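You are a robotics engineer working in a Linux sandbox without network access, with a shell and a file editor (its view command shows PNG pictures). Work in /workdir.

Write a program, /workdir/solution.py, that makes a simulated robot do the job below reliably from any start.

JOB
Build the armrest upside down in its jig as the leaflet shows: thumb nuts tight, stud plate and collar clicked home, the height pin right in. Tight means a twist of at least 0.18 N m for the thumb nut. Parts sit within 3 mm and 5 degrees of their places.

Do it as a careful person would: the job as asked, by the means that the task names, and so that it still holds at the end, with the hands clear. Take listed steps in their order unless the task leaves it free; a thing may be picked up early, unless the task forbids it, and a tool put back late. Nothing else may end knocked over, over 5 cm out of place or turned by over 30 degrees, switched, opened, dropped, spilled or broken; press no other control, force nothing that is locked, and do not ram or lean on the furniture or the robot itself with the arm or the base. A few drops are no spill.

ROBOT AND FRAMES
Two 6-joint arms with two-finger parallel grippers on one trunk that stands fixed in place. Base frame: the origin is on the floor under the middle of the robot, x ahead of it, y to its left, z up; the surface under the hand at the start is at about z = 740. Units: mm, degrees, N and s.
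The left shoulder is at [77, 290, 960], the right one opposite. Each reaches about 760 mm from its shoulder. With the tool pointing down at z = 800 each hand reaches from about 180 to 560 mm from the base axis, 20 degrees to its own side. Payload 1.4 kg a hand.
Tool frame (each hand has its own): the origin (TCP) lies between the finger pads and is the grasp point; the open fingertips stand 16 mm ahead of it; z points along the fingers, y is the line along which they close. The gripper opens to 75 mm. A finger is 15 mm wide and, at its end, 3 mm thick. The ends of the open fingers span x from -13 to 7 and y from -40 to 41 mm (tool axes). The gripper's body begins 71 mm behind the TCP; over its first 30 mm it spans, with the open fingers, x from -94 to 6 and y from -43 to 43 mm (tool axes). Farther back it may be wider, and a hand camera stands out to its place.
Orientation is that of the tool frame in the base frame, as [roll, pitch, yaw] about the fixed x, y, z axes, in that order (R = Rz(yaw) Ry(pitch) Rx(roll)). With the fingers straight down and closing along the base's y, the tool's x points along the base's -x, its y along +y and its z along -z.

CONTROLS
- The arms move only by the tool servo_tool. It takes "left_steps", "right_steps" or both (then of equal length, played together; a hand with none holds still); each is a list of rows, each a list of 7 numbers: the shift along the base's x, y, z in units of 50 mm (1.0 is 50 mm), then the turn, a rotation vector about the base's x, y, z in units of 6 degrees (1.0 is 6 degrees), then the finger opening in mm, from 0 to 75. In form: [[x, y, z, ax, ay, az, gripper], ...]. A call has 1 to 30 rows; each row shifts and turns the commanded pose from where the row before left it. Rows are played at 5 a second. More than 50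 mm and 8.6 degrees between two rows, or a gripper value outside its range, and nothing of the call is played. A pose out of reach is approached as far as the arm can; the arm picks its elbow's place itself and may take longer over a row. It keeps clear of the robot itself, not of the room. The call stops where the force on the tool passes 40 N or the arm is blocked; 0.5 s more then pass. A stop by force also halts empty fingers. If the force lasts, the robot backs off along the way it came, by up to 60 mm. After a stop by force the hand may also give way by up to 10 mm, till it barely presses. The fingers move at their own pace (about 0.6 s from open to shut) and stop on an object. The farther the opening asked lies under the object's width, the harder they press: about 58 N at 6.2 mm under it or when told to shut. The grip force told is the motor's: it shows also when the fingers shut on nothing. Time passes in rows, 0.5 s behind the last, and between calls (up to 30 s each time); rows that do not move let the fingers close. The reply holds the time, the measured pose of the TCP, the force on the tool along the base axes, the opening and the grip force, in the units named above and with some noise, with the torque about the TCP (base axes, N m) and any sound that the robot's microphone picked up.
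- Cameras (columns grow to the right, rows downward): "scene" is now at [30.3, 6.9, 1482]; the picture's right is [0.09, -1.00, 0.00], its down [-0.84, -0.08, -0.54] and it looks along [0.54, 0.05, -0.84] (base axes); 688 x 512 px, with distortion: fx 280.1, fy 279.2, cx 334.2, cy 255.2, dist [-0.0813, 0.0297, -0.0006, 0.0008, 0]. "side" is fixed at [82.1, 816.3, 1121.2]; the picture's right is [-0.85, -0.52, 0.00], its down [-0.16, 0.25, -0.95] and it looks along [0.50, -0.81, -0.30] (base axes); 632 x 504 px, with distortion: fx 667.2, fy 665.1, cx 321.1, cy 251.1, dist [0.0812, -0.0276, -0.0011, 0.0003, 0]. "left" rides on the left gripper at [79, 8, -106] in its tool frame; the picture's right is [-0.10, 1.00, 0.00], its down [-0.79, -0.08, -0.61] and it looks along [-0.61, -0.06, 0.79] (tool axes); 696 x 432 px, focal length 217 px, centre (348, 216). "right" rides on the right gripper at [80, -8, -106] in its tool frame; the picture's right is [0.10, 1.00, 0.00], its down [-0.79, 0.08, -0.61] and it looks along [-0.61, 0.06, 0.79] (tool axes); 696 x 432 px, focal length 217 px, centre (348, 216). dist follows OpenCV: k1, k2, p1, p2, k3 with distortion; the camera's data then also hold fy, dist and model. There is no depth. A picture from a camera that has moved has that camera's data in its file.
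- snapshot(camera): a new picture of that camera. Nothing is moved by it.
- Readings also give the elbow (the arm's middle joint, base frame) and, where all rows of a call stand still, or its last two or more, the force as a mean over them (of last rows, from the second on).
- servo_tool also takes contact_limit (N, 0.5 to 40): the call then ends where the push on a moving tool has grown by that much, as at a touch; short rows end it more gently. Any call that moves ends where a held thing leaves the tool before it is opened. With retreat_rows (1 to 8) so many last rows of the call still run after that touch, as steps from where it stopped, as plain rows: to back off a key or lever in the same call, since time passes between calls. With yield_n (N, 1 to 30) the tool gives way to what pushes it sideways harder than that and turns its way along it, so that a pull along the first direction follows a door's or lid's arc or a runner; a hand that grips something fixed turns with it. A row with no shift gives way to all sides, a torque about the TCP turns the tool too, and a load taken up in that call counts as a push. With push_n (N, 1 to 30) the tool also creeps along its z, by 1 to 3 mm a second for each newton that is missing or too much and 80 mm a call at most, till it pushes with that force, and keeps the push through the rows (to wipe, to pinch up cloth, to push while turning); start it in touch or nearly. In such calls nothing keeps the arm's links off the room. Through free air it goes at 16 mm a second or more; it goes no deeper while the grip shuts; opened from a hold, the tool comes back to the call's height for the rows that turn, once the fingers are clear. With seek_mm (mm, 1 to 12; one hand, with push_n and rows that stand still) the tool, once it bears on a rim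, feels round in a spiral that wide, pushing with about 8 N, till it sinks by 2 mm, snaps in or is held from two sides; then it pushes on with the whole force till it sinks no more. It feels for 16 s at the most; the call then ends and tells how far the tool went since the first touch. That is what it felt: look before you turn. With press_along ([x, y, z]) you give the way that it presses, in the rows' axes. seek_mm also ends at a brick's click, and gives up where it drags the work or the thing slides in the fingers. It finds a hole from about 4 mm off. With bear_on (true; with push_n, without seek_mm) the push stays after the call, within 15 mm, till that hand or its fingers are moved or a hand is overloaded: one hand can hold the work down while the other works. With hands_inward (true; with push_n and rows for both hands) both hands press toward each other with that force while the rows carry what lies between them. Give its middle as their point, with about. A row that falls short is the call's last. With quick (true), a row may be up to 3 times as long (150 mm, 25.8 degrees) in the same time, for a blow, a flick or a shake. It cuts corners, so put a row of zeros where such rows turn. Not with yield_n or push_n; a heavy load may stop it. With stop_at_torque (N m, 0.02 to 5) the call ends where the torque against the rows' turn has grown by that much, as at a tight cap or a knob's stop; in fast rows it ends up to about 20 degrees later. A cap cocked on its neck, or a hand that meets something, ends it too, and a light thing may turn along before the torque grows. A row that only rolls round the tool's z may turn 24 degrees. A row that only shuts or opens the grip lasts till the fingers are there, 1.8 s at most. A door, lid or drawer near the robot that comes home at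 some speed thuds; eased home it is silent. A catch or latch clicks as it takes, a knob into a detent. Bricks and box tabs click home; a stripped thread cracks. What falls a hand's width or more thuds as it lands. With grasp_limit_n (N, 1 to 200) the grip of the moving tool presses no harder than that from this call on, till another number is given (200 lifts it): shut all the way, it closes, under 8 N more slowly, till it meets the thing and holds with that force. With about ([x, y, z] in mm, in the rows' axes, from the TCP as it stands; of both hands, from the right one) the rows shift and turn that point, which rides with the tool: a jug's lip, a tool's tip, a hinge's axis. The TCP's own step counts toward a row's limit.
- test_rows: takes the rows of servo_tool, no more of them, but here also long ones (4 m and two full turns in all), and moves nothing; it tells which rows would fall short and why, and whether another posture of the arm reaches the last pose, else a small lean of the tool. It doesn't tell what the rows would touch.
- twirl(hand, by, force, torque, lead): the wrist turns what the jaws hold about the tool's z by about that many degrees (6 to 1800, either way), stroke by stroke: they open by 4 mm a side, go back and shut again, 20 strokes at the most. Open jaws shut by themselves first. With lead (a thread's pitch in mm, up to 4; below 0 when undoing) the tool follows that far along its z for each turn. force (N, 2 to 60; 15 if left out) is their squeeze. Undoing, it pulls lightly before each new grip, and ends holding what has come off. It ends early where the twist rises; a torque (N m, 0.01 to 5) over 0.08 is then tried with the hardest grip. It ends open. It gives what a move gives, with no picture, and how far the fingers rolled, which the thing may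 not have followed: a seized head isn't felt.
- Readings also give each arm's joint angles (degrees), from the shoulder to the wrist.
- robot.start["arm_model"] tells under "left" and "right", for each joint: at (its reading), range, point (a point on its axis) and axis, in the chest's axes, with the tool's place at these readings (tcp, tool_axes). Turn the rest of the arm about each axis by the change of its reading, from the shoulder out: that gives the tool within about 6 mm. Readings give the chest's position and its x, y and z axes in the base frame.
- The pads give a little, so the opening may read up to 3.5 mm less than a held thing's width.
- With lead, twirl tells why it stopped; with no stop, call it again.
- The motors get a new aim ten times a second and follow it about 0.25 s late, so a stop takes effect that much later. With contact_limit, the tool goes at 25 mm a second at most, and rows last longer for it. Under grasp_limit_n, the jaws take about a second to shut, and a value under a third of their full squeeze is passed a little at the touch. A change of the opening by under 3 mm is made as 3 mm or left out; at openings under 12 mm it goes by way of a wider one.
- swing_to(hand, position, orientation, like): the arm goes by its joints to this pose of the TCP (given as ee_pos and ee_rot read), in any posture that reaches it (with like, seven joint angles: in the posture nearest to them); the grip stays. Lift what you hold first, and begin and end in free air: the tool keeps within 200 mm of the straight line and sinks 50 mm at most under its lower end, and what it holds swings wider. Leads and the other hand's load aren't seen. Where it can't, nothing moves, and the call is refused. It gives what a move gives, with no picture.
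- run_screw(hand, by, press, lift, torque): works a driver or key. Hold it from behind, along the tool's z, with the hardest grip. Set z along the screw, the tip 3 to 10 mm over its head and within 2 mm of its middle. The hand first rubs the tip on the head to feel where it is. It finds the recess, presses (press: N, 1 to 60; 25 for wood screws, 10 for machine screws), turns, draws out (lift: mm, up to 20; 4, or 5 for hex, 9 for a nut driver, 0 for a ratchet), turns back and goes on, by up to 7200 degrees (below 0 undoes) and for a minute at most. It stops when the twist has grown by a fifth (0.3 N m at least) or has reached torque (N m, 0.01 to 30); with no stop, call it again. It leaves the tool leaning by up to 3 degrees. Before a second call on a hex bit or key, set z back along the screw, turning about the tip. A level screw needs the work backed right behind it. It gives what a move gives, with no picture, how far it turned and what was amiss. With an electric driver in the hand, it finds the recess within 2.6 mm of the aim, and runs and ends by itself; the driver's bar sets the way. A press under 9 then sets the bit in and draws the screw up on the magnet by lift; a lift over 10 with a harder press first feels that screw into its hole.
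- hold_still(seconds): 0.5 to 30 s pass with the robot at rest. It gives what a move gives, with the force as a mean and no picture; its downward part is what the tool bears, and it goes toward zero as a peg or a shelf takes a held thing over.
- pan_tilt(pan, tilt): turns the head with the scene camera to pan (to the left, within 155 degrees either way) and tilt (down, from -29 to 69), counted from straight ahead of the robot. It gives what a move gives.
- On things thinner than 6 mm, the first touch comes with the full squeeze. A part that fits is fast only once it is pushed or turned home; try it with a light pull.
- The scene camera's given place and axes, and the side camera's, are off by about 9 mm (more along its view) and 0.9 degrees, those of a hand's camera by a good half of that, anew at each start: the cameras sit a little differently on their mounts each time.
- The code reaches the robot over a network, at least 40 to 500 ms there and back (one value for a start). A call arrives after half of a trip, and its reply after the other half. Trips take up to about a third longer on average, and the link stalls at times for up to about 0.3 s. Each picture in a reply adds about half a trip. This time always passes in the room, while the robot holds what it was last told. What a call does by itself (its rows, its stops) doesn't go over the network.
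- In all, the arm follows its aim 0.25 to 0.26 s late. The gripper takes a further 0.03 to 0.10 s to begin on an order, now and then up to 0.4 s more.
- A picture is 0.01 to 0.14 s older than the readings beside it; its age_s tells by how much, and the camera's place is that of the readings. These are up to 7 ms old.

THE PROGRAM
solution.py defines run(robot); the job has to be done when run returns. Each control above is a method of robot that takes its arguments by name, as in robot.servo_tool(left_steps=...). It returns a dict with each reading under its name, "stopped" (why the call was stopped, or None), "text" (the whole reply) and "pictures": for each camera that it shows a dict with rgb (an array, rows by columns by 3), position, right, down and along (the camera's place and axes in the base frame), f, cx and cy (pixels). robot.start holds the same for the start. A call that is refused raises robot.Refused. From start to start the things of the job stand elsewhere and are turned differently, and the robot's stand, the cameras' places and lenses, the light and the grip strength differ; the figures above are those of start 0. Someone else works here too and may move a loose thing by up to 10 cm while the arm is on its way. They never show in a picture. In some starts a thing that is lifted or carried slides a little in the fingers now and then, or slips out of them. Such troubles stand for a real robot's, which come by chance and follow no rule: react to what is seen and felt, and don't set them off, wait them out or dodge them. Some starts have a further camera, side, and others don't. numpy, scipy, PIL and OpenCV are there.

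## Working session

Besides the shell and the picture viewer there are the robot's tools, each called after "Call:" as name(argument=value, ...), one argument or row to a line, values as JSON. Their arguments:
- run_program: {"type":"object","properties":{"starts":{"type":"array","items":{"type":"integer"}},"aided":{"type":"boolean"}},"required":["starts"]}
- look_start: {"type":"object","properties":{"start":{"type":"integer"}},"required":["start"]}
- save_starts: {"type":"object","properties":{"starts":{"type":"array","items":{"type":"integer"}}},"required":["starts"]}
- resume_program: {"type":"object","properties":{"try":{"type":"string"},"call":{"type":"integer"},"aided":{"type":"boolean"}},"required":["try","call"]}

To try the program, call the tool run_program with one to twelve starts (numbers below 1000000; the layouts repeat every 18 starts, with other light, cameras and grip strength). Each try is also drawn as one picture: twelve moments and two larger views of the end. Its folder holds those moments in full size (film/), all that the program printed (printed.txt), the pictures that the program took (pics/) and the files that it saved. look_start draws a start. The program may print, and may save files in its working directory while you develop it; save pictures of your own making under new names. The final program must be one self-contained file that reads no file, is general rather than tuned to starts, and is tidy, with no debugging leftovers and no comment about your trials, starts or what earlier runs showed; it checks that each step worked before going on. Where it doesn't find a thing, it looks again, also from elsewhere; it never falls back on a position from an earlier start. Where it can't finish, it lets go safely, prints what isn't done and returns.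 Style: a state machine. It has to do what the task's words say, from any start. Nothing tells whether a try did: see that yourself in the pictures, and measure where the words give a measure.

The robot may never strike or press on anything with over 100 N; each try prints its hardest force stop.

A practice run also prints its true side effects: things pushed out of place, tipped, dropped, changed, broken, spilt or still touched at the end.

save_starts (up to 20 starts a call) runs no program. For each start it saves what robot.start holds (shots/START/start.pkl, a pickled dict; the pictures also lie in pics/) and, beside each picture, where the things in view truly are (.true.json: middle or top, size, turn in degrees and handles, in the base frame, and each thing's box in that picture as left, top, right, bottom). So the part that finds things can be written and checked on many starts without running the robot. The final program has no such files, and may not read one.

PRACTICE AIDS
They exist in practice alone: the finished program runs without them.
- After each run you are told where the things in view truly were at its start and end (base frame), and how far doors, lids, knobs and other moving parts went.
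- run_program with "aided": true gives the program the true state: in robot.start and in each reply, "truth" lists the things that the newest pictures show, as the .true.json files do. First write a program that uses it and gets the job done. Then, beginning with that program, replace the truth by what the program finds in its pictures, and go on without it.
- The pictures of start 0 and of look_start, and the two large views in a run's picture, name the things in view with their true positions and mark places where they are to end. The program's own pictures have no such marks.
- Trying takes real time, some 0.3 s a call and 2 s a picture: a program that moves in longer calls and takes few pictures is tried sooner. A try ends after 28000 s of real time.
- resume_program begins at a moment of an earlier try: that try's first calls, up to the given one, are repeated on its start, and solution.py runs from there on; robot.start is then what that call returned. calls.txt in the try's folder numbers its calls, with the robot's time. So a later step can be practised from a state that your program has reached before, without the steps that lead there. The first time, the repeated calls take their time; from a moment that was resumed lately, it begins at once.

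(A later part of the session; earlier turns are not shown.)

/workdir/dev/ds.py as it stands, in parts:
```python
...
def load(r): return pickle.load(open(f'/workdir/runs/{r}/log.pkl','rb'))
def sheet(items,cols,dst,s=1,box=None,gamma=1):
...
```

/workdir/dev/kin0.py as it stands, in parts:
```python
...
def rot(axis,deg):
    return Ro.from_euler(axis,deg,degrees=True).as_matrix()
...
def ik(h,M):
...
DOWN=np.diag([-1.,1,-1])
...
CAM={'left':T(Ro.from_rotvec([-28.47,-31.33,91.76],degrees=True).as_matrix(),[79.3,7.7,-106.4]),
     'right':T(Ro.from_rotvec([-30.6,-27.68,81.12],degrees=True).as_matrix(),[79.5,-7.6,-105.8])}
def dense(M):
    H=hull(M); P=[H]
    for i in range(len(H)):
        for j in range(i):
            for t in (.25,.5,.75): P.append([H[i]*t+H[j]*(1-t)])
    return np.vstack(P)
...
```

```bash
cd /workdir; cat dev/kin0.py dev/pmodels.py; cat dev/par.json; cat dev/lib.py dev/ds.py
```

```text
import numpy as np
from scipy.spatial.transform import Rotation as Ro
def rot(axis,deg):
    return Ro.from_euler(axis,deg,degrees=True).as_matrix()
def T(R=np.eye(3),p=(0,0,0)):
    M=np.eye(4);M[:3,:3]=R;M[:3,3]=p;return M
L1,L2,OFF,L3=264.,252.2,13.76,74.
TCP=np.array([44.,0,166.3])
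LIM=np.array([[-148,148],[-88,118],[2,175],[-88,88],[-88,88],[-118,118.]])
def gen(h,j):
    s=1 if h=='left' else -1
    return np.array([-s*j[0],j[1],j[3],j[4],-s*(j[5]-90),-s*j[6]])
def fk(h,q):
    b=np.array([60,300 if h=='left' else -300,960.])
    a=np.radians([q[1],q[1]+q[2]-OFF,q[1]+q[2]+q[3]])
    r=20+np.dot([L1,L2,L3],np.sin(a)); z=np.dot([L1,L2,L3],np.cos(a))
    R=rot('z',q[0])@rot('y',q[1]+q[2]+q[3])@rot('x',q[4])@rot('z',q[5])
    return T(R,b+rot('z',q[0])@[r,0,z]+R@TCP)
def ik(h,M):
    b=np.array([60,300 if h=='left' else -300,960.])
    R=M[:3,:3]; w=M[:3,3]-R@TCP-b
    th=np.degrees(np.arctan2(w[1],w[0])); N=rot('z',-th)@R
    al=-np.degrees(np.arcsin(N[1,2])); ph=np.degrees(np.arctan2(N[0,2],N[2,2]))%360; be=np.degrees(np.arctan2(N[1,0],N[1,1]))
    r=np.hypot(w[0],w[1])-20-L3*np.sin(np.radians(ph)); z=w[2]-L3*np.cos(np.radians(ph))
    c=(r*r+z*z-L1*L1-L2*L2)/(2*L1*L2)
    if abs(c)>1: return None
    e=np.arccos(c)
    q2=np.degrees(np.arctan2(r,z)-np.arctan2(L2*np.sin(e),L1+L2*np.cos(e))); q4=np.degrees(e)+OFF
    q=np.array([th,q2,q4,ph-q2-q4,al,be])
    return q if np.all(q>=LIM[:,0]+1) and np.all(q<=LIM[:,1]-1) else None
def pose(r,h):
    return T(Ro.from_euler('xyz', r[h+'_ee_rot'], degrees=True).as_matrix(),r[h+'_ee_pos'])
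def rows_between(A,B,g,step=45,ang=8):
    rv=Ro.from_matrix(B[:3,:3]@A[:3,:3].T).as_rotvec(degrees=True); d=B[:3,3]-A[:3,3]
    n=int(max(1,np.ceil(np.linalg.norm(d)/step),np.ceil(np.linalg.norm(rv)/ang)))
    return [[*(d/n/50),*(rv/n/6),g] for _ in range(n)]
def rows_joint(h,A,q1,g):
    q0=ik(h,A)
    for n in range(1,100):
        P=[A]+[fk(h,q0+(q1-q0)*k/n) for k in range(1,n+1)]
        rr=[rows_between(a,b,g) for a,b in zip(P,P[1:])]
        if all(len(x)==1 for x in rr): return [x[0] for x in rr]
DOWN=np.diag([-1.,1,-1])
import pickle,time
HULL=np.array([[0,40,16],[0,-40,16],[-94,45,-71],[-94,-45,-71],[-94,45,-101],[-94,-45,-101],[100,0,-85],[79,0,-80],[-85,0,-166],[-44,40,-166],[-44,-40,-166]],float)
class X:
    def __init__(s,robot):
        s.robot=robot; s.r=robot.start; s.log=[]; s.cmd={h:pose(s.r,h) for h in ('left','right')}; s.g={'left':75,'right':75}
    def servo(s,h,rr,**k):
        for i in range(0,len(rr),30):
            s.r=s.robot.servo_tool(**{h+'_steps':rr[i:i+30]},**k)
            if s.r['stopped'] or 'reach' in s.r['text']: print('STOP',s.r['stopped'],[l for l in s.r['text'].split('\n') if 'reach' in l])
    def goj(s,h,M):
        q=ik(h,M)
        s.servo(h,rows_joint(h,pose(s.r,h),q,s.g[h])); s.cmd[h]=M
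    def gol(s,h,M,**k):
        s.servo(h,rows_between(pose(s.r,h),M,s.g[h]),**k); s.cmd[h]=M
    def snap(s,c,tag=''):
        p=s.robot.snapshot(camera=c)
        s.log.append(dict(cam=c,tag=tag,pic=p['pictures'][c],read={k:v for k,v in s.r.items() if k not in('pictures','text')},truth=p.get('truth'),cmd=dict(s.cmd)))
    def save(s):
        pickle.dump(s.log,open('log.pkl','wb'))
def hull(M): return HULL@M[:3,:3].T+M[:3,3]
def ik_any(h,M):
    global LIM
    old=LIM; LIM=old+[-5,5]; q=ik(h,M); LIM=old
    return q
def rows_joint(h,A,q1,g):
    q0=ik_any(h,A)
    for n in range(1,100):
        P=[A]+[fk(h,q0+(q1-q0)*k/n) for k in range(1,n+1)]
        rr=[rows_between(a,b,g) for a,b in zip(P,P[1:])]
        if all(len(x)==1 for x in rr): return [x[0] for x in rr]
CAM={'left':T(Ro.from_rotvec([-28.47,-31.33,91.76],degrees=True).as_matrix(),[79.3,7.7,-106.4]),
     'right':T(Ro.from_rotvec([-30.6,-27.68,81.12],degrees=True).as_matrix(),[79.5,-7.6,-105.8])}
def dense(M):
    H=hull(M); P=[H]
    for i in range(len(H)):
        for j in range(i):
            for t in (.25,.5,.75): P.append([H[i]*t+H[j]*(1-t)])
    return np.vstack(P)
class World:
    def __init__(s,truth):
        s.t=truth
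        g=[t for t in truth if t['name']=='glide strip'][0]
        s.R=rot('z',g['yaw']+91); s.o=np.array(g['centre'])*[1,1,0]
    def clear(s,M,m=22):
        P=dense(M); Q=(P-s.o)@s.R
        if P[:,2].min()<775+m or Q[:,1].min()<-770: return False
        if np.any((Q[:,1]<-60)&(Q[:,0]>50+(Q[:,2]-740)*.45)&(Q[:,2]<1030)): return False
        if np.any((P[:,0]<160)&(P[:,2]<950)): return False
        for t in s.t:
            if t['name']=='leaflet': continue
            r=max(t['size'])/2+m
            if t['name']=='arm column': r=40+m
            top=min(t['foot_top_z'][1]+(20 if t['name']=='seat bracket' else 0),850)
            if np.any((np.linalg.norm(P[:,:2]-t['centre'][:2],axis=1)<r)&(P[:,2]<top+m)): return False
        return True
    def path_ok(s,h,q0,q1):
        return all(s.clear(fk(h,q0+(q1-q0)*t),18) for t in np.linspace(0.1,1,10))
def views(h,W,target,rng,d=(120,170),n=3000):
    b=np.array([60,300 if h=='left' else -300])
    az=np.degrees(np.arctan2(*(target[:2]-b)[::-1]))
    for _ in range(n):
        R=rot('z',az+rng.uniform(-40,40))@rot('y',-rng.uniform(-15,60))@rot('z',rng.uniform(-110,110))@DOWN
        ray=np.array([rng.uniform(-.5,.5),rng.uniform(-.65,-.1),1]); ray*=rng.uniform(*d)/np.linalg.norm(ray)
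        pt=CAM[h][:3,:3]@ray+CAM[h][:3,3]
        M=T(R,target-R@pt); q=ik(h,M)
        if q is not None and abs(q[3])<82 and q[2]>25 and W.clear(M): yield M,q
HOME={'left':np.array([25,-5,112,73,0,0.]),'right':np.array([-5,-15,115,73,0,0.])}
def visit(x,h,W,M,q,tag):
    q0=ik_any(h,pose(x.r,h))
    if not W.path_ok(h,q0,q):
        A=pose(x.r,h); A[2,3]+=70; B=M.copy(); B[2,3]+=70
        qa,qb=ik(h,A),ik(h,B)
        if qa is None or qb is None or not W.path_ok(h,qa,qb): return False
        x.goj(h,A); x.goj(h,B)
    x.goj(h,M)
    if tag: x.snap(h,tag)
    return True
from lib import *
PAR=dict(jx=-5.,jy=0.,jw=52.,jl=135.,th=8.,si=9.,sr=4.,
 lx0=-121.,lx1=149.,ly0=165.,ly1=385.,rx0=-121.,rx1=149.,ry0=-405.,ry1=-165.,
 bi=29.8,bei=110.8,bt=10.,bw=12.,by=73.,bh=24.,bc=16.,bch=3.,bew=12.,
 kx0=25.,kx1=61.,ky0=-388.,ky1=-322.,kz=38.,ksl=40.,ksw=12.,
 pegx=-92.,pegy=-375.,pegd=60.,pegr=2.5,pegh=16.,
 # parts
 padr=18.,recl=179.,recw=39.,recd=8.,
 plt=16.,plr=2.,stx=65.,stz=48.,str=3.,
 gsr=5.,gsh=3.7,
 cbt=6.,cbr=6.,ctl=56.,ctw=30.,cil=48.,ciw=22.,chz=44.,chr=4.5,cgl=44.,cgh=26.,cgw=2.,cbh=3.7,
 spr=11.,sph=3.7,
 nkr=12.6,nkz=12.,nbr=6.5,nhr=3.,
 lfh=6.,lbl=23.5,lbw=21.,lsl=19.5,lsw=11.,
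 csl=40.,csw=12.,cr=3.,
 btt=10.,bft=10.,bang=14.,bh1=12.,bh2=32.,bhr=4.5,bf1=45.,bf2=75.,bfr=3.5,bfl=90.,btl=115.,
 phl=14.,phr=11.8,psr=4.,
)
import json,os
if os.path.exists('/workdir/dev/par.json'): PAR.update(json.load(open('/workdir/dev/par.json')))
class NS:
    def __init__(s,d): s.__dict__.update(d)
def board(x0,x1,y0,y1,p):
    return [box((x0,x1),(y0,y1),(0,p.th))],[rim((x,y,p.th+.2),Z,p.sr) for x in (x0+p.si,x1-p.si) for y in (y0+p.si,y1-p.si)]
def m_bench(p):
    S,R=[],[]
    for a in ((p.jx-p.jw,p.jx+p.jw,-p.jl,p.jl),(p.lx0,p.lx1,p.ly0,p.ly1),(p.rx0,p.rx1,p.ry0,p.ry1)):
        s,r=board(*a,p); S+=s;R+=r
    def blk(i,w): return np.array([(u,v,z) for v in (-w,w) for u,z in ((i,p.th),(i,p.bc),(i+p.bch,p.bh),(i+p.bt,p.bh),(i+p.bt,p.th))])
    for sx in (1,-1):
        for sy in (1,-1): S.append(Solid(blk(p.bi,p.bw)*[sx,1,1]+[0,sy*p.by,0]))
        S.append(Solid(blk(p.bei,p.bew)[:,[1,0,2]]*[1,sx,1]))
    c=shift((p.kx0+p.kx1)/2,(p.ky0+p.ky1)/2,0)
    S+=[s.moved(c) for s in sleeve((p.kx1-p.kx0,p.ky1-p.ky0),(p.ksw,p.ksl),p.th,p.kz)]
    S+=[prism(circle(p.pegr,p.pegx,p.pegy+k*p.pegd,16),p.th,p.pegh) for k in range(4)]
    return S,R
def m_pad(p):
    o=rounded(220,58,p.padr); a,b=p.recl/2,p.recw/2
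    S=[prism(o,0,26-p.recd)]
    S+=[box((-a,a),(s*b,s*29),(26-p.recd,26)) for s in (1,-1)]
    end=np.vstack([o[o[:,0]>0],[(a,29),(a,-29)]])
    S+=[prism(end*s,26-p.recd,26) for s in (1,-1)]
    return S,[]
def m_plate(p):
    return [prism(rounded(178,38,p.plr,1),0,p.plt)]+[loft((circle(p.str,s*p.stx,0,16),p.plt),(circle(p.str,s*p.stx,0,16),p.stz-1),(circle(p.str-1,s*p.stx,0,16),p.stz)) for s in (1,-1)],[]
def m_strip(p):
    return [prism(rounded(170,36,p.gsr),0,8)],[rim((s*p.stx,0,z),Z*k,p.gsh) for s in (1,-1) for z,k in ((0,-1),(8,1))]
def m_column(p):
    S=[prism(rounded(170,36,p.cbr),0,p.cbt)]+sleeve((p.ctl,p.ctw),(p.cil,p.ciw),p.cbt,96)
    S+=[Solid([(s*x,y,z) for y in (-p.cgw,p.cgw) for x,z in ((p.ctl/2,p.cbt),(p.cgl,p.cbt),(p.ctl/2,p.cgh))]) for s in (1,-1)]
    return S,[rim((s*p.stx,0,p.cbt),Z,p.cbh) for s in (1,-1)]+[rim((0,s*p.ctw/2,p.chz),Y*s,p.chr) for s in (1,-1)]
def m_spacer(p): return [prism(circle(p.spr),0,8)],[rim((0,0,z),Z*k,p.sph) for z,k in ((0,-1),(8,1))]
def m_nut(p): return [prism(circle(p.nbr),0,p.nkz),prism(circle(p.nkr),p.nkz,24)],[rim((0,0,0),-Z,p.nhr)]
def m_liner(p):
    S=[]
    for l,w,z0,z1 in ((p.lbl,p.lbw/2,0,40-p.lfh),(28,15,40-p.lfh,40)):
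        S+=[box((p.lsl,l),(-w,w),(z0,z1))]+[box((0,p.lsl),(s*p.lsw/2,s*w),(z0,z1)) for s in (1,-1)]
    return S,[]
def ring(outline,inner,lo,hi):
    a,b=np.divide(inner,2); w=outline[:,1].max()
    end=np.vstack([outline[outline[:,0]>0],[(a,w),(a,-w)]])
    return [box((-a,a),(s*b,s*w),(lo,hi)) for s in (1,-1)]+[prism(end*s,lo,hi) for s in (1,-1)]
def m_collar(p):
    o=rounded(64,38,p.cr,2)
    return ring(o,(p.csl,p.csw),22-p.clid,22)+ring(o,(56.8,30.8),0,22-p.clid),[]
def m_bracket(p):
    t=p.btt/2; r=lambda a,b:np.array([(x,y) for x in (-a,a) for y in (-b,b)])
    S=[loft((r(19-p.btc,t-p.btc),0),(r(19,t),p.btz),(r(19,t),135-p.bft)),prism(rounded(38,p.bfl,p.bfc,3)+[0,p.bfl/2-t],135-p.bft,135)]
    R=[rim((0,s*t,z),Y*s,p.bhr) for s in (1,-1) for z in (p.bh1,p.bh2)]
    R+=[rim((0,y,z),Z*k,p.bfr) for y in (p.bf1,p.bf2) for z,k in ((135,1),(135-p.bft,-1))]
    return S,R
def m_pin(p): return [prism(circle(p.phr),48-p.phl,48),loft((circle(p.psr-1.5,sides=16),0),(circle(p.psr,sides=16),2),(circle(p.psr,sides=16),48-p.phl))],[]
MK={'bench':m_bench,'arm pad':m_pad,'stud plate':m_plate,'glide strip':m_strip,'arm column':m_column,'spacer':m_spacer,'thumb nut':m_nut,'slide liner':m_liner,'column collar':m_collar,'seat bracket':m_bracket,'height pin':m_pin}
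def make(name,par=None): return Shape(*MK[name](NS(par or PAR)))
def corners(name,par):
    S,R=MK[name](NS(par)); return np.vstack([s.points for s in S]+[l for l,_ in R])
def rough_hand(gap):
    S=[box((-94,8),(-52,52),(-101,-71)),prism(circle(32,-44),-200,-101)]
    for s in (1,-1): S.append(Solid([(x,s*(gap/2+y),z) for x,y,z in [(-6,0,16),(2,0,16),(-6,3,16),(2,3,16),(7,0,-71),(7,17,-71),(-94,0,-71),(-94,10,-71),(-25,25,-71)]]))
    return Shape(S,step=20)
{"jx": -7.2274369136440715, "jy": 0.0, "jw": 52.396226940583226, "jl": 135.0, "th": 8.0, "si": 8.814206171784662, "sr": 4.132654395785092, "lx0": -120.0, "lx1": 150.0, "ly0": 165.0, "ly1": 385.0, "rx0": -120.0, "rx1": 150.0, "ry0": -405.0, "ry1": -165.0, "bi": 29.76205036445034, "bei": 110.64229212713815, "bt": 11.933362978209654, "bw": 11.92065045439396, "by": 72.0, "bh": 28.00815055493201, "bc": 22.616709539822388, "bch": 2.872504805927579, "bew": 13.92446833276124, "kx0": 20.18136251917281, "kx1": 60.214496440591326, "ky0": -385.0, "ky1": -315.0, "kz": 42.00427289659886, "ksl": 39.22052857980127, "ksw": 13.10902653015001, "pegx": -95.01104071015664, "pegy": -375.0, "pegd": 60.0, "pegr": 2.6580122931952888, "pegh": 12.77021831295511, "padr": 18.039083697387266, "recl": 180.03922549870947, "recw": 39.3677426054604, "recd": 5.87236781610909, "plt": 14.149653783782066, "plr": 0.7869478640097802, "stx": 66.0, "stz": 48.0, "str": 2.750354913256821, "gsr": 5.175400155288364, "gsh": 3.6794738064538124, "cbt": 6.013932606752479, "cbr": 8.595959689694173, "ctl": 55.376897372870374, "ctw": 29.316077572613374, "cil": 48.20958923142388, "ciw": 22.083215558419493, "chz": 42.38417108478889, "chr": 3.935132848719461, "cgl": 43.96651587532636, "cgh": 30.01799666552365, "cgw": 2.1114933145089356, "cbh": 3.355469672333338, "spr": 11.0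, "sph": 3.312509257567032, "nkr": 13.183004443257934, "nkz": 11.84335571143121, "nbr": 6.879413070497952, "nhr": 3.3534177771725964, "lfh": 9.435543905691759, "lbl": 23.11706960727607, "lbw": 20.969063416632753, "lsl": 19.392169343530725, "lsw": 13.117105298700027, "csl": 41.46191221153924, "csw": 15.351855642295282, "cr": 2.589476130314928, "btt": 11.737190099400369, "bft": 8.137760330424445, "bang": 14.0, "bh1": 18.02424977861292, "bh2": 36.056512404192084, "bhr": 4.588594254445448, "bf1": 40.03343314762188, "bf2": 68.08527264718559, "bfr": 3.3311750792396086, "bfl": 91.01726734815473, "btl": 115.0, "phl": 13.959832180884733, "phr": 11.787932686425751, "psr": 4.056936070103945, "clid": 3.6890572685710175, "btc": 1.4187347502132013, "btz": 4.397991765917152, "bfc": 3.7333919873208212}import glob,sys,pickle
sys.path.insert(0,'/workdir/dev')
_src=''
for _f in sorted(glob.glob('/workdir/src/*.py')):
    exec(compile(open(_f).read(),_f,'exec'))
from ds import load,sheet
np.set_printoptions(precision=2,suppress=True,linewidth=170)
def pic_pose(p):
    R=np.c_[p['right'],p['down'],p['along']]; u,_,v=np.linalg.svd(R)
    return frame(u@v,p['position'])
def overlay(view,box=None,s=2,gamma=.8,bodies=None,raw=False):
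    if box is None: box=(0,0,*view.size)
    box=[int(b) for b in box]
    pad=200; im=cv2.copyMakeBorder(view.rgb,pad,pad,pad,pad,cv2.BORDER_CONSTANT)
    im=im[max(box[1]+pad,0):box[3]+pad,max(box[0]+pad,0):box[2]+pad]
    im=(255*(im/255.)**gamma).astype(np.uint8)
    im=cv2.resize(im,None,fx=s,fy=s,interpolation=cv2.INTER_CUBIC)
    if raw: return im
    for b in (view.bodies if bodies is None else bodies):
        m=Match(view,b,3,spacing=max(1.5,5/s))
        if not len(m.index): continue
        miss,vote=m.nearest(np.zeros(len(m.index)),.8)
        for p,v in zip(m.pixels,vote):
            c=(0,255,0) if v>.4 else (255,0,255)
            q=((p-box[:2]+.5)*s-.5)
            cv2.circle(im,(int(round(q[0])),int(round(q[1]))),1 if s>=3 else 0,c,-1)
    return im
def around(view,p,r):
    c=view.project([p])[0]; return (c[0]-r,c[1]-r,c[0]+r,c[1]+r)
import pickle,sys,numpy as np
sys.path.insert(0,'/workdir/tmp'); sys.path.insert(0,'/workdir/dev')
from PIL import Image, ImageDraw
def load(r): return pickle.load(open(f'/workdir/runs/{r}/log.pkl','rb'))
def sheet(items,cols,dst,s=1,box=None,gamma=1):
    ims=[]
    for name,a in items:
        if gamma!=1: a=(255*(a/255.)**gamma).astype(np.uint8)
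        im=Image.fromarray(a)
        if box: im=im.crop(box)
        if s!=1: im=im.resize((int(im.width*s),int(im.height*s)),Image.BICUBIC)
        ImageDraw.Draw(im).text((2,2),str(name),fill=(255,0,0)); ims.append(im)
    W=max(i.width for i in ims);H=max(i.height for i in ims)
    m=Image.new('RGB',(W*cols,H*((len(ims)+cols-1)//cols)))
    for i,im in enumerate(ims): m.paste(im,((i%cols)*W,(i//cols)*H))
    m.save(dst)
```

View /workdir/start0/pics/000_scene.png

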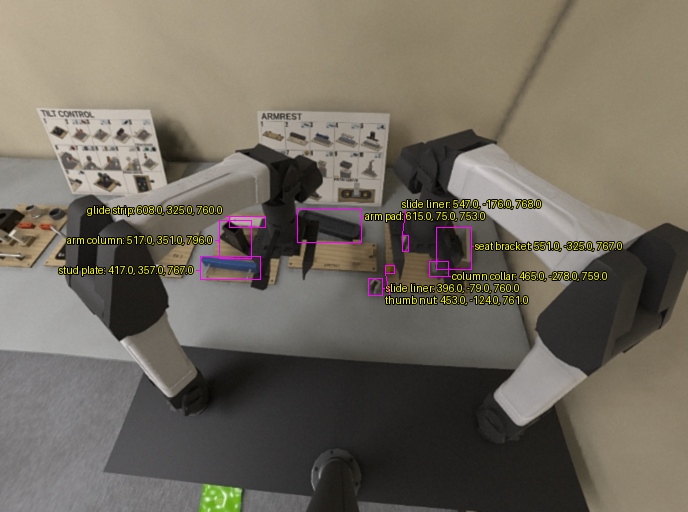

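```bash
cd /workdir; cat dev/mfit.py; cat tmp/mont.py tmp/crop.py; cat solution.py; ls shots/0 shots/0/pics; python -c "
import json
for s in range(18):
    t=json.load(open(f'shots/{s}/pics/000_scene.true.json'))
    print(s, type(t))
    break
print(json.dumps(t)[:3000])"
```

```text
from pmodels import *
import kin0
class Run:
    def __init__(s,name,shapes):
        s.name=name; s.L=load(name); tr=s.L[1]['truth'] if len(s.L[1]['truth'])>=13 else s.L[2]['truth']
        g=[t for t in tr if t['name']=='glide strip'][0]
        R=rot(Z,g['yaw']+91); s.bench=Node(frame(R,np.array(g['centre'])*[1,1,0]+R@[-103,-275,740]),spread((3,3,.01),(.01,.01,.3)))
        s.bodies={'bench':Body(shapes['bench'],[s.bench])}; s.kind={'bench':'bench'}; s.truth={}
        for t in tr:
            if t['name'] in MK:
                k=t['name']+('2' if t['name'] in s.bodies else ''); sh=shapes[t['name']]
                Rr=rot(Z,t['yaw'])@rot(X,t['tilt'])
                n=Node(frame(Rr,np.array(t['centre'])-Rr@sh.centre),spread(.7,.7))
                s.bodies[k]=Body(sh,[n],trust=1.0 if t['tilt']==0 else 0.,blur=0 if t['tilt']==0 else 3); s.kind[k]=t['name']; s.truth[k]=t
        s.views=[]
        for i,l in enumerate(s.L):
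            if l['tag']=='grip': continue
            if l['cam']=='scene': v=View(l['pic'],[Node(pic_pose(l['pic']),spread(9,1))],s.bodies.values())
            else:
                h=l['cam']; tool=Node(kin0.pose(l['read'],h),spread(6,3))
                v=View(l['pic'],[tool,Node(kin0.CAM[h])],list(s.bodies.values())+[Body(HAND,[tool],0,3)])
            v.i=i; v.cam=l['cam']; v.log=l; v.ok=True; s.views.append(v)
HAND=rough_hand(75)
def total(v):
    a=[support([v],b) for b in v.bodies if b.trust]; n=sum(x[0] for x in a)
    return n,sum(x[0]*x[1] for x in a)/max(n,1)

def reshape(runs,shapes):
    for k in MK: shapes[k]=make(k)
    for r in runs:
        for k,b in r.bodies.items(): b.shape=shapes[r.kind[k]]
def bundle(runs,shapes,names,reach,widths,sig=2.0,verbose=False):
    nodes=[]
    for r in runs:
        nodes+=[b.chain[0] for b in r.bodies.values()]+[v.chain[0] for v in r.views if v.ok]
    ix={n:6*i for i,n in enumerate(nodes)}; N=6*len(nodes); NP=len(names)
    for n in nodes:
        if not hasattr(n,'prior'): n.prior=n.pose.copy()
    dV={}
    for k in MK:
        base=corners(k,PAR); d={}
        for j,nm in enumerate(names):
            q=dict(PAR); q[nm]+=.01; c=(corners(k,q)-base)/.01
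            if np.abs(c).max()>1e-6: d[j]=c
        dV[k]=d
    ms=[]
    for r in runs:
        for v in r.views:
            if not v.ok: continue
            for k,b in r.bodies.items():
                if b.trust and b in v.bodies:
                    m=Match(v,b,reach)
                    if len(m.index): m.kind=r.kind[k]; ms.append(m)
    dp=np.zeros(NP)
    for w in widths:
        H=np.zeros((N+NP,N+NP)); g=np.zeros(N+NP)
        for n in nodes:
            i=ix[n]; I=np.linalg.inv(n.cov); H[i:i+6,i:i+6]+=I; g[i:i+6]-=I@to_twist(inv(n.prior)@n.pose)
        H[N:,N:]+=np.eye(NP)/sig**2; g[N:]-=dp/sig**2
        for m in ms:
            off,sl=m.linear(); sh=m.body.shape; cols=[];J=[]
            for n,j in sl.items():
                if n in ix: cols+=list(range(ix[n],ix[n]+6)); J.append(j)
            push=m.push@(inv(m.view.pose)@m.body.pose)[:3,:3]; e=sh.ends[m.index]; t=sh.share[m.index,None]
            for j,c in dV[m.kind].items():
                col=np.sum(push*(c[e[:,0]]*(1-t)+c[e[:,1]]*t),1); cols.append(N+j); J.append(col[:,None]); off=off+col*dp[j]
            J=np.hstack(J); miss,vote=m.nearest(off,w); W=vote*m.weight/(25*.25)
            H[np.ix_(cols,cols)]+=J.T@(W[:,None]*J); g[cols]+=J.T@(W*miss)
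        st=np.linalg.solve(H,g)
        for n in nodes: n.pose=n.pose@from_twist(st[ix[n]:ix[n]+6])
        dp+=st[N:]
    for nm,d in zip(names,dp): PAR[nm]+=float(d)
    reshape(runs,shapes)
    sd=np.sqrt(np.diag(np.linalg.inv(H))[N:])
    if verbose: print(' '.join(f'{n}={PAR[n]:.2f}({s:.2f})' for n,s in zip(names,sd)))
def register(r):
    for v in r.views:
        n=v.chain[0]
        if not hasattr(n,'prior'): n.prior=n.pose.copy()
        n.pose=n.prior.copy(); f=Fit([v],[n]); f.capture(36 if v.cam!='scene' else 14); f.capture(10); f.settle()
        a=total(v); v.ok=a[1]>.42 and a[0]>1500
def save(runs,f='tmp/state.pkl'):
    json.dump(PAR,open('/workdir/dev/par.json','w'))
    pickle.dump({r.name:([(v.chain[0].pose,v.ok,v.chain[0].prior) for v in r.views],{k:(b.chain[0].pose,b.chain[0].cov,getattr(b.chain[0],'prior',b.chain[0].pose),b.trust) for k,b in r.bodies.items()}) for r in runs},open('/workdir/'+f,'wb'))
def restore(f='tmp/state.pkl'):
    shapes={k:make(k) for k in MK}; runs=[]
    for name,(vs,bs) in pickle.load(open('/workdir/'+f,'rb')).items():
        r=Run(name,shapes); runs.append(r)
        for v,(p,ok,pr) in zip(r.views,vs): v.chain[0].pose=p; v.ok=ok; v.chain[0].prior=pr
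        for k,(p,c,pr,t) in bs.items():
            b=r.bodies[k]; b.chain[0].pose=p; b.chain[0].cov=c; b.chain[0].prior=pr; b.trust=t; b.blur=0 if t else 3
        fixpad(r)
    return runs,shapes
def fixpad(r):
    if r.name=='006_start15':
        for v in r.views: v.bodies=[b for b in v.bodies if b is not r.bodies['arm pad']]
def best_views(runs,kind,n,point=None,only=None,spreadv=25):
    c=[]
    for r in runs:
        for k,b in r.bodies.items():
            if r.kind[k]!=kind or (only and not only(r,k)): continue
            p=carry(b.pose,[b.shape.centre if point is None else point])[0]
            for v in r.views:
                if not v.ok or v.cam=='scene' or b not in v.bodies: continue
                s=carry(inv(v.pose),[p])[0]; px=v.project([p])[0]
                if s[2]>30 and 60<px[0]<640 and 25<px[1]<215: c.append((s[2]*(0.8 if r.name.endswith('t2') else 1),v,b,p,unit(carry(inv(b.pose),[v.pose[:3,3]])[0]-b.shape.centre),r))
    c.sort(key=lambda x:x[0]); out=[]
    for x in c:
        if all(angle_between(x[4],y[4])>spreadv for y in out): out.append(x)
    return out[:n]
def tiles(sel,mm,size=380,raw=False,gamma=.7):
    out=[]
    for _,v,b,p,_,r in sel:
        rad=int(mm*217/carry(inv(v.pose),[p])[0][2]); bx=[int(x) for x in around(v,p,rad)]; bx[2]=bx[0]+2*rad; bx[3]=bx[1]+2*rad
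        out.append((f'{r.name[9:]}:{v.i}',overlay(v,bx,size/2/rad,gamma=gamma,bodies=[b],raw=raw)))
    return out
import sys
from PIL import Image, ImageDraw
def mont(files,cols,dst,box=None,s=1,rot=0):
    ims=[]
    for f in files:
        im=Image.open(f).convert('RGB') if isinstance(f,str) else Image.fromarray(f)
        if box: im=im.crop(box)
        if s!=1: im=im.resize((int(im.width*s),int(im.height*s)),Image.LANCZOS)
        if rot: im=im.rotate(rot,expand=True)
        if isinstance(f,str): ImageDraw.Draw(im).text((2,2),f.split('/')[-1],fill=(255,0,0))
        ims.append(im)
    W=max(i.width for i in ims);H=max(i.height for i in ims)
    m=Image.new('RGB',(W*cols,H*((len(ims)+cols-1)//cols)))
    for i,im in enumerate(ims): m.paste(im,((i%cols)*W,(i//cols)*H))
    m.save(dst)
import sys
from PIL import Image
def crop(src, box, s, dst):
    im=Image.open(src).convert('RGB')
    if box: im=im.crop(box)
    im=im.resize((int(im.width*s),int(im.height*s)),Image.LANCZOS); im.save(dst)
if __name__=='__main__':
    a=sys.argv
    crop(a[1], tuple(map(int,a[2].split(','))) if a[2]!='-' else None, float(a[3]), a[4])
import sys; sys.path.insert(0,'/workdir/dev')
from kin0 import *
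np.set_printoptions(precision=1,suppress=True,linewidth=160)
def run(robot):
    x=X(robot); t0=time.time(); rng=np.random.default_rng(1)
    for h in HOME: x.goj(h,fk(h,HOME[h]))
    x.snap('scene','home'); x.snap('left','home'); x.snap('right','home')
    tr=x.log[-1]['truth']; W=World(tr)
    names=['arm pad','glide strip','arm column','stud plate','spacer','slide liner','seat bracket','height pin','thumb nut','column collar']
    tg=[(t['name'],np.array(t['centre'])) for t in tr if t['name'] in names]
    for k in (-380,-300,-220): tg.append(('jig',W.o+W.R@[-90,k,750]))
    for h in ('left','right'):
        for name,p in tg:
            if (p[1]>W.o[1]-300)!=(h=='left'): continue
            k=0
            for M,q in views(h,W,p,rng,d=(110,160) if name!='jig' else (150,220)):
                k+=visit(x,h,W,M,q,name)
                if k>=(4 if name in('seat bracket','arm column') else 2 if name in ('jig','spacer','thumb nut') else 3): break
            print(h,name,k,round(time.time()-t0))
        A=pose(x.r,h); A[2,3]+=50
        if ik(h,A) is not None: x.goj(h,A)
        x.goj(h,fk(h,HOME[h]))
    for g in (75,50,25,0):
        x.r=robot.servo_tool(left_steps=[[0,0,0,0,0,0,g]]*3,right_steps=[[0,0,0,0,0,0,g]]*3)
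        x.snap('left','grip');x.snap('right','grip')
    x.save()
shots/0:
pics
start.pkl

shots/0/pics:
000_left.json
000_left.png
000_left.true.json
000_right.json
000_right.png
000_right.true.json
000_scene.json
000_scene.png
000_scene.true.json
000_side.json
000_side.png
000_side.true.json
0 <class 'dict'>
{"time_s": 0.0, "things": [{"name": "arm pad", "centre": [615.0, 75.0, 753.0], "size": [220.0, 58.0, 26.0], "yaw": 73.0, "tilt": 0, "foot_top_z": [740.0, 766.0], "box": [297, 209, 361, 242]}, {"name": "glide strip", "centre": [608.0, 325.0, 760.0], "size": [170.0, 36.0, 8.0], "yaw": -91.0, "tilt": 0, "foot_top_z": [756.0, 764.0], "box": [229, 216, 265, 227]}, {"name": "arm column", "centre": [517.0, 351.0, 796.0], "size": [170.0, 36.0, 96.0], "yaw": -119.0, "tilt": 0, "foot_top_z": [748.0, 844.0], "box": [219, 220, 251, 258]}, {"name": "spacer", "centre": [582.0, -268.0, 752.0], "size": [22.0, 22.0, 8.0], "yaw": -125.0, "tilt": 0, "foot_top_z": [748.0, 756.0]}, {"name": "slide liner", "centre": [396.0, -79.0, 760.0], "size": [28.0, 30.0, 40.0], "yaw": -33.0, "tilt": 180, "foot_top_z": [740.0, 780.0], "box": [368, 278, 382, 295]}, {"name": "spacer", "centre": [620.0, -169.0, 752.0], "size": [22.0, 22.0, 8.0], "yaw": -123.0, "tilt": 0, "foot_top_z": [748.0, 756.0]}, {"name": "slide liner", "centre": [547.0, -176.0, 768.0], "size": [28.0, 30.0, 40.0], "yaw": -26.0, "tilt": 0, "foot_top_z": [748.0, 788.0], "box": [402, 235, 408, 251]}, {"name": "seat bracket", "centre": [551.0, -325.0, 767.0], "size": [38.0, 91.0, 135.0], "yaw": -8.0, "tilt": 90, "foot_top_z": [748.0, 786.0], "box": [436, 227, 471, 269]}, {"name": "height pin", "centre": [593.0, -225.0, 770.0], "size": [24.0, 24.0, 48.0], "yaw": -90.0, "tilt": 90, "foot_top_z": [756.0, 783.0]}, {"name": "stud plate", "centre":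 [417.0, 357.0, 767.0], "size": [178.0, 38.0, 48.0], "yaw": -94.0, "tilt": 90, "foot_top_z": [748.0, 786.0], "box": [200, 256, 260, 279]}, {"name": "thumb nut", "centre": [453.0, -124.0, 761.0], "size": [26.0, 25.0, 24.0], "yaw": -2.0, "tilt": 90, "foot_top_z": [744.0, 777.0], "box": [385, 265, 394, 273]}, {"name": "thumb nut", "centre": [413.0, -325.0, 760.0], "size": [26.0, 25.0, 24.0], "yaw": -90.0, "tilt": 0, "foot_top_z": [748.0, 772.0]}, {"name": "column collar", "centre": [465.0, -278.0, 759.0], "size": [64.0, 38.0, 22.0], "yaw": -89.0, "tilt": 0, "foot_top_z": [748.0, 770.0], "box": [429, 261, 448, 276]}]}
```

```bash
cd /workdir; cat > tmp/lay.py <<'E'
import json,glob,numpy as np,sys
sys.path.insert(0,'dev')
from lib import *
for s in range(18):
    T={}
    for f in sorted(glob.glob(f'shots/{s}/pics/*.true.json')):
        for t in json.load(open(f))['things']:
            T[(t['name'],tuple(t['centre']))]=t
    g=[t for t in T.values() if t['name']=='glide strip']
    print('--',s,len(T))
    print('  '+'; '.join(f"{t['name'].split()[-1]} {int(t['centre'][0])},{int(t['centre'][1])},{int(t['centre'][2])} y{int(t['yaw'])} t{t['tilt']}" for t in sorted(T.values(),key=lambda t:t['name'])))
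E
python tmp/lay.py
```

```text
-- 0 13
  column 517,351,796 y-119 t0; pad 615,75,753 y73 t0; collar 465,-278,759 y-89 t0; strip 608,325,760 y-91 t0; pin 593,-225,770 y-90 t90; bracket 551,-325,767 y-8 t90; liner 396,-79,760 y-33 t180; liner 547,-176,768 y-26 t0; spacer 582,-268,752 y-125 t0; spacer 620,-169,752 y-123 t0; plate 417,357,767 y-94 t90; nut 453,-124,761 y-2 t90; nut 413,-325,760 y-90 t0
-- 1 13
  column 533,331,796 y-91 t0; pad 629,59,753 y93 t0; collar 491,-288,759 y70 t0; strip 608,325,760 y-91 t0; pin 593,-225,770 y-90 t90; bracket 609,-336,767 y115 t90; liner 517,-199,768 y23 t0; liner 616,-153,768 y-43 t0; spacer 471,-146,752 y-44 t0; spacer 518,-133,752 y-50 t0; plate 417,316,767 y-76 t90; nut 413,-265,760 y-90 t0; nut 413,-325,760 y-90 t0
-- 2 13
  column 502,278,796 y-93 t0; pad 303,-114,753 y49 t0; collar 471,-283,759 y-114 t0; strip 608,275,760 y-91 t0; pin 593,-275,770 y-90 t90; bracket 567,-57,753 y-101 t62; liner 497,-209,768 y142 t0; liner 609,-206,768 y77 t0; spacer 531,-288,752 y-164 t0; spacer 548,-222,752 y81 t0; plate 439,272,772 y-93 t0; nut 413,-315,760 y-90 t0; nut 413,-375,760 y-90 t0
-- 3 13
  column 521,357,796 y-64 t0; pad 677,9,753 y-88 t0; collar 502,-269,759 y-92 t0; strip 608,325,760 y-91 t0; pin 593,-225,770 y-90 t90; bracket 608,-360,751 y-7 t55; liner 504,-153,768 y-110 t0; liner 580,-165,768 y-43 t0; spacer 440,-158,752 y-173 t0; spacer 487,-202,752 y-1 t0; plate 428,325,772 y-90 t0; nut 413,-265,760 y-90 t0; nut 441,-315,760 y-58 t0
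-- 4 13
  column 531,223,796 y-95 t0; pad 298,-51,753 y-80 t0; collar 504,-377,759 y-95 t0; strip 608,225,760 y-91 t0; pin 593,-325,770 y-90 t90; bracket 577,-438,751 y134 t61; liner 576,-260,768 y30 t0; liner 496,-290,768 y-119 t0; spacer 628,-260,752 y-39 t0; spacer 528,-237,752 y166 t0; plate 422,226,767 y116 t90; nut 413,-365,760 y-90 t0; nut 413,-425,760 y-90 t0
-- 5 16
  column 532,324,796 y-97 t0; pad 634,40,753 y-97 t0; collar 487,-233,759 y-105 t0; strip 608,325,760 y-91 t0; lever 413,645,771 y180 t90; pin 593,-225,770 y-90 t90; paddle 473,624,768 y90 t91; bracket 613,-131,760 y75 t77; liner 520,-198,760 y-30 t81; liner 592,-323,768 y76 t0; spacer 477,-157,752 y168 t0; spacer 544,-236,752 y-93 t0; guide 543,550,756 y-90 t0; plate 436,330,772 y-91 t0; nut 413,-265,760 y-90 t0; nut 413,-325,760 y-90 t0
-- 6 13
  column 591,303,796 y-84 t0; pad 364,-2,753 y-137 t0; collar 551,-289,759 y-94 t0; strip 658,275,760 y-91 t0; pin 643,-275,770 y-90 t90; bracket 666,-177,764 y-67 t90; liner 559,-216,768 y77 t0; liner 481,-189,768 y-141 t0; spacer 483,-255,752 y41 t0; spacer 618,-220,752 y93 t0; plate 465,229,767 y81 t90; nut 463,-315,760 y-90 t0; nut 463,-375,760 y-90 t0
-- 7 13
  column 522,225,796 y-92 t0; pad 335,-56,753 y71 t0; collar 488,-376,759 y-66 t0; strip 608,225,760 y-91 t0; pin 593,-325,770 y-90 t90; bracket 684,-482,767 y57 t97; liner 414,-281,768 y-132 t0; liner 585,-373,768 y-86 t0; spacer 664,-282,749 y-108 t33; spacer 572,-245,752 y-29 t0; plate 459,214,767 y86 t90; nut 478,-267,760 y48 t0; nut 422,-392,760 y82 t0
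-- 8 16
  column 573,249,796 y-109 t0; pad 702,-22,753 y-105 t0; collar 529,-353,759 y-97 t0; strip 658,275,760 y-91 t0; lever 463,595,771 y180 t90; pin 643,-275,770 y-90 t90; paddle 523,574,768 y90 t91; bracket 455,-103,764 y127 t94; liner 525,-219,768 y81 t0; liner 521,-270,768 y117 t0; spacer 575,-271,752 y132 t0; spacer 475,-219,752 y-146 t0; guide 593,500,756 y-90 t0; plate 485,329,767 y87 t90; nut 463,-315,760 y-90 t0; nut 463,-375,760 y-90 t0
-- 9 13
  column 534,327,796 y94 t0; pad 619,51,753 y81 t0; collar 501,-303,759 y-85 t0; strip 608,325,760 y-91 t0; pin 593,-225,770 y-90 t90; bracket 627,-351,751 y-151 t61; liner 467,-225,768 y-166 t0; liner 548,-138,768 y-159 t0; spacer 518,-216,752 y-177 t0; spacer 496,-163,752 y153 t0; plate 462,324,772 y-98 t0; nut 423,-256,759 y-171 t64; nut 413,-325,760 y-90 t0
-- 10 13
  column 515,226,796 y-84 t0; pad 611,-77,753 y-88 t0; collar 485,-405,759 y-95 t0; strip 608,225,760 y-91 t0; pin 585,-326,770 y-89 t92; bracket 668,-329,767 y168 t90; liner 509,-279,768 y42 t0; liner 439,-317,768 y16 t0; spacer 446,-267,752 y154 t0; spacer 595,-406,752 y125 t0; plate 443,224,772 y-89 t0; nut 413,-365,760 y-90 t0; nut 346,-460,753 y-134 t90
-- 11 13
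  column 511,267,796 y-91 t0; pad 317,5,753 y-30 t0; collar 475,-318,759 y157 t0; strip 608,275,760 y-91 t0; pin 593,-275,770 y-90 t90; bracket 523,-384,762 y33 t46; liner 588,-228,768 y-9 t0; liner 595,-329,768 y146 t0; spacer 460,-201,752 y-103 t0; spacer 528,-266,752 y164 t0; plate 442,275,772 y-94 t0; nut 413,-315,760 y-90 t0; nut 477,-260,760 y79 t0
-- 12 13
  column 524,329,796 y-100 t0; pad 287,6,753 y36 t0; collar 506,-313,759 y95 t0; strip 608,325,760 y-91 t0; pin 593,-225,770 y-90 t90; bracket 639,-302,764 y-172 t90; liner 551,-160,768 y-8 t0; liner 430,-222,768 y-8 t0; spacer 627,-181,752 y-68 t0; spacer 494,-162,752 y-26 t0; plate 447,320,772 y-89 t0; nut 494,-213,760 y91 t0; nut 413,-325,760 y-90 t0
-- 13 16
  column 513,273,796 y96 t0; pad 612,-7,753 y-85 t0; collar 494,-335,759 y-85 t0; strip 608,275,760 y-91 t0; lever 413,595,771 y180 t90; pin 593,-275,770 y-90 t90; paddle 473,574,768 y90 t91; bracket 655,-305,767 y-166 t97; liner 562,-207,768 y7 t0; liner 432,-218,768 y88 t0; spacer 535,-269,752 y-131 t0; spacer 487,-227,752 y1 t0; guide 543,500,756 y-90 t0; plate 428,273,772 y-90 t0; nut 413,-315,760 y-90 t0; nut 413,-375,760 y-90 t0
-- 14 13
  column 511,267,796 y98 t0; pad 349,-16,753 y-88 t0; collar 471,-309,759 y-93 t0; strip 608,275,760 y-91 t0; pin 593,-275,770 y-90 t90; bracket 561,-368,753 y-1 t53; liner 523,-201,768 y-41 t0; liner 595,-216,768 y-91 t0; spacer 627,-344,752 y-172 t0; spacer 474,-228,752 y82 t0; plate 429,279,772 y-89 t0; nut 425,-241,760 y-142 t0; nut 413,-375,760 y-90 t0
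-- 15 16
  column 592,276,796 y-92 t0; pad 373,33,753 y-132 t0; collar 545,-302,759 y-101 t0; strip 658,275,760 y-91 t0; lever 463,595,771 y180 t90; pin 643,-275,770 y-90 t90; cap 527,652,768 y-170 t86; bracket 453,-113,751 y17 t61; liner 542,-152,760 y-107 t0; liner 519,-229,768 y-47 t0; spacer 629,-210,752 y63 t0; spacer 460,-271,752 y-80 t0; guide 593,500,756 y-90 t0; plate 500,275,772 y-82 t0; nut 415,-348,752 y-109 t180; nut 463,-375,760 y-90 t0
-- 16 13
  column 534,274,796 y-85 t0; pad 314,-67,753 y-6 t0; collar 465,-342,759 y-95 t0; strip 608,275,760 y-91 t0; pin 593,-275,770 y-90 t90; bracket 639,-385,747 y124 t58; liner 513,-220,768 y86 t0; liner 466,-268,768 y169 t0; spacer 445,-209,752 y114 t0; spacer 583,-226,752 y5 t0; plate 450,268,767 y-98 t90; nut 413,-315,760 y-90 t0; nut 413,-375,760 y-90 t0
-- 17 14
  column 672,-41,796 y45 t0; pad 337,-187,753 y63 t0; collar 239,-449,759 y-101 t0; strip 730,-129,760 y-136 t0; pin 332,-508,770 y-135 t90; leaflet 607,-491,873 y-133 t0; bracket 246,-602,751 y84 t61; liner 303,-389,768 y-56 t0; liner 395,-479,768 y29 t0; spacer 248,-329,752 y-137 t0; spacer 341,-424,752 y98 t0; plate 603,-2,772 y-135 t0; nut 205,-348,760 y169 t0; nut 133,-451,760 y-135 t0
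```

```bash
cd /workdir; cat > tmp/v1.py <<'E'
import sys; sys.path.insert(0,'dev')
from lib import *
L=load('006_start0')
it=[(f"{i}{l['tag']}",l['pic']['rgb']) for i,l in enumerate(L)]
print([x[0] for x in it])
sheet([it[i] for i in (1,2,4,9,20,27)],2,'tmp/a.png')
E
python tmp/v1.py
```

```text
['0home', '1home', '2home', '3arm pad', '4arm pad', '5arm pad', '6glide strip', '7glide strip', '8glide strip', '9stud plate', '10stud plate', '11stud plate', '12jig', '13jig', '14slide liner', '15slide liner', '16slide liner', '17spacer', '18spacer', '19slide liner', '20slide liner', '21slide liner', '22seat bracket', '23height pin', '24height pin', '25height pin', '26thumb nut', '27thumb nut', '28thumb nut', '29thumb nut', '30column collar', '31column collar', '32column collar', '33jig', '34jig', '35jig', '36jig', '37grip', '38grip', '39grip', '40grip', '41grip', '42grip', '43grip', '44grip']
```

View /workdir/tmp/a.png

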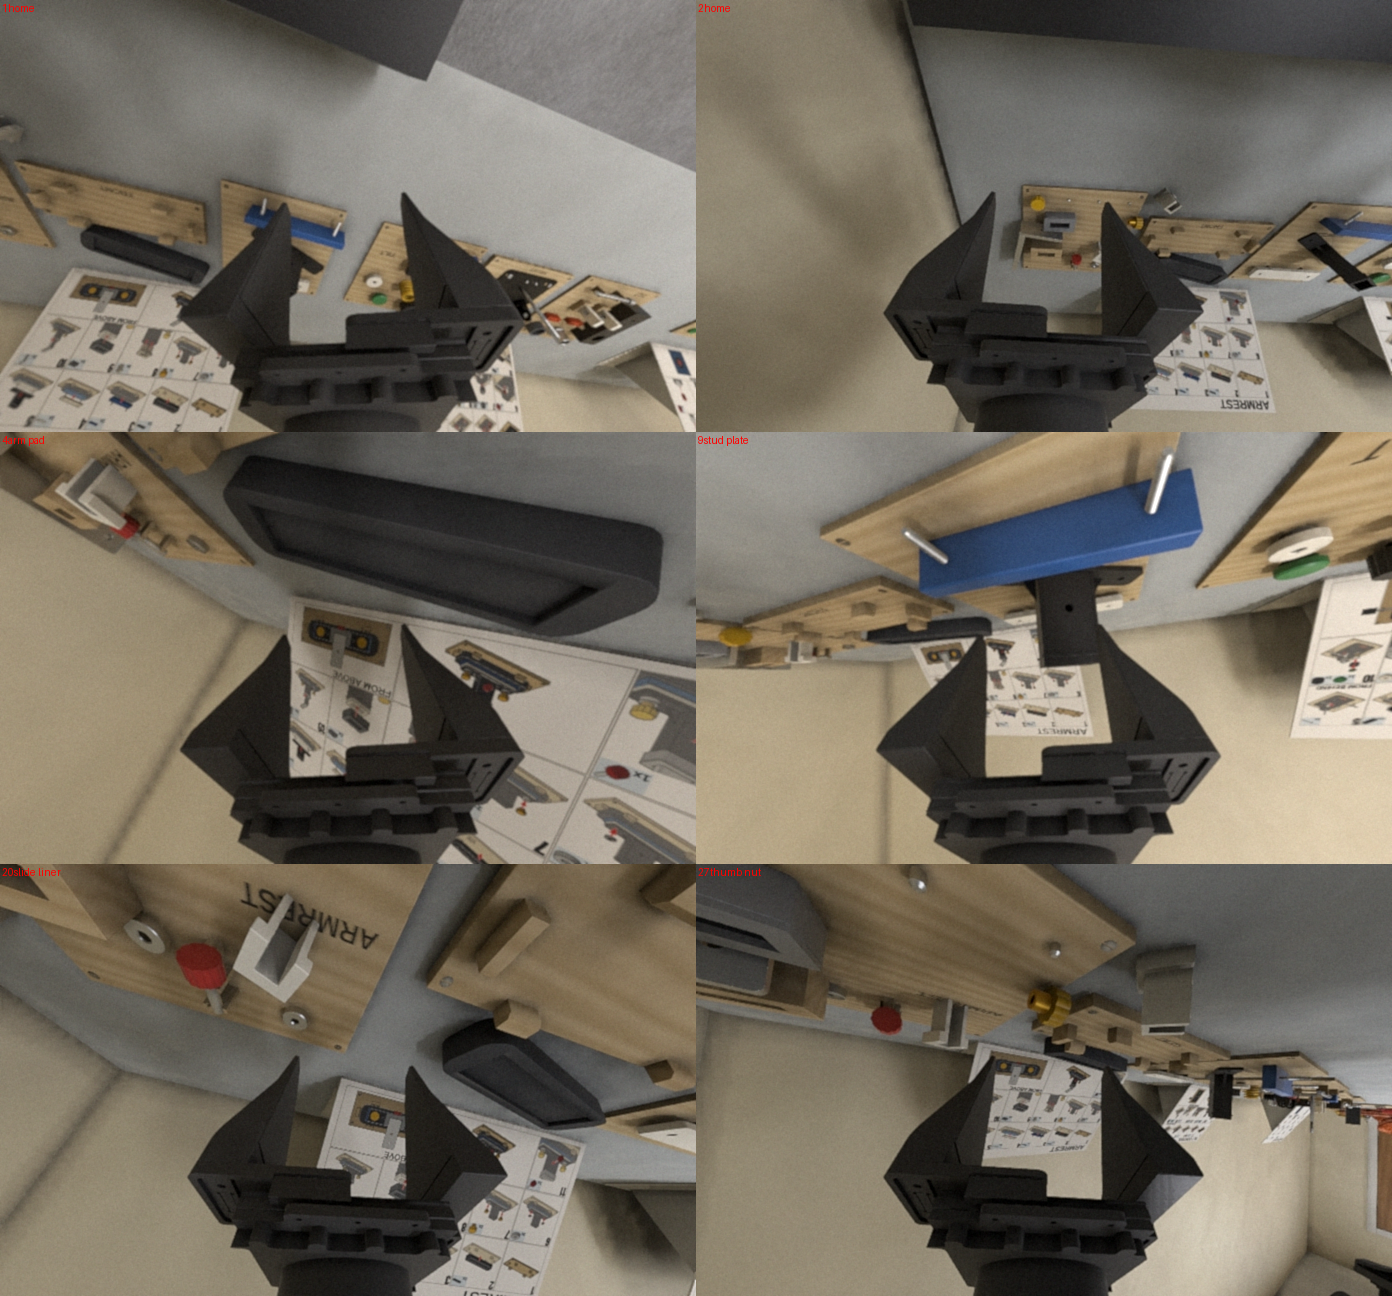

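```bash
cd /workdir; cat > tmp/plan_g.py <<'E'
import sys; sys.path.insert(0,'dev')
from kin0 import *
np.set_printoptions(precision=1,suppress=True,linewidth=160)
rng=np.random.default_rng(0)
# subject right hand, observer left; find pairs
def pairs(n):
    out=[]
    while len(out)<n:
        Rs=rot('z',rng.uniform(20,100))@rot('y',-rng.uniform(20,100))@rot('z',rng.uniform(-115,115))@DOWN
        S=T(Rs,[rng.uniform(300,400),rng.uniform(-60,20),rng.uniform(930,1000)])
        qs=ik('right',S)
        if qs is None or dense(S)[:,2].min()<870: continue
        tgt=S[:3,3]+Rs@[-15,0,-45]
        for _ in range(60):
            R=rot('z',rng.uniform(-100,-10))@rot('y',-rng.uniform(-10,100))@rot('z',rng.uniform(-115,115))@DOWN
            ray=np.array([rng.uniform(-.3,.3),rng.uniform(-.6,-.4),1]); ray*=rng.uniform(130,170)/np.linalg.norm(ray)
            M=T(R,tgt-R@(CAM['left'][:3,:3]@ray+CAM['left'][:3,3])); q=ik('left',M)
            if q is None or dense(M)[:,2].min()<870: continue
            d=np.linalg.norm(dense(M)[:,None]-dense(S)[None],axis=2).min()
            if d<55: continue
            eye=np.linalg.inv(S)@M@CAM['left'][:,3]
            out.append((qs,q,eye[:3]-[-15,0,-45],d)); break
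    return out
P=pairs(300)
want=[(0,1,0),(0,-1,0),(1,0,0),(-1,0,0),(0,0,1),(1,1,.3),(1,-1,.3),(-1,1,.3),(-1,-1,.3),(0,1,1),(0,-1,1),(1,0,1),(-1,0,1)]
sel=[]
for w in want:
    w=np.array(w)/np.linalg.norm(w); b=max(P,key=lambda p:p[2]@w/np.linalg.norm(p[2])); print(w,b[2],b[3],b[0],b[1]); sel.append(b)
pickle.dump(sel,open('tmp/pairs.pkl','wb'))
E
python tmp/plan_g.py
```

```text
Still running in the background as job /tmp/bash_jobs.1000/dfcb84038273 (pid 1869).
```

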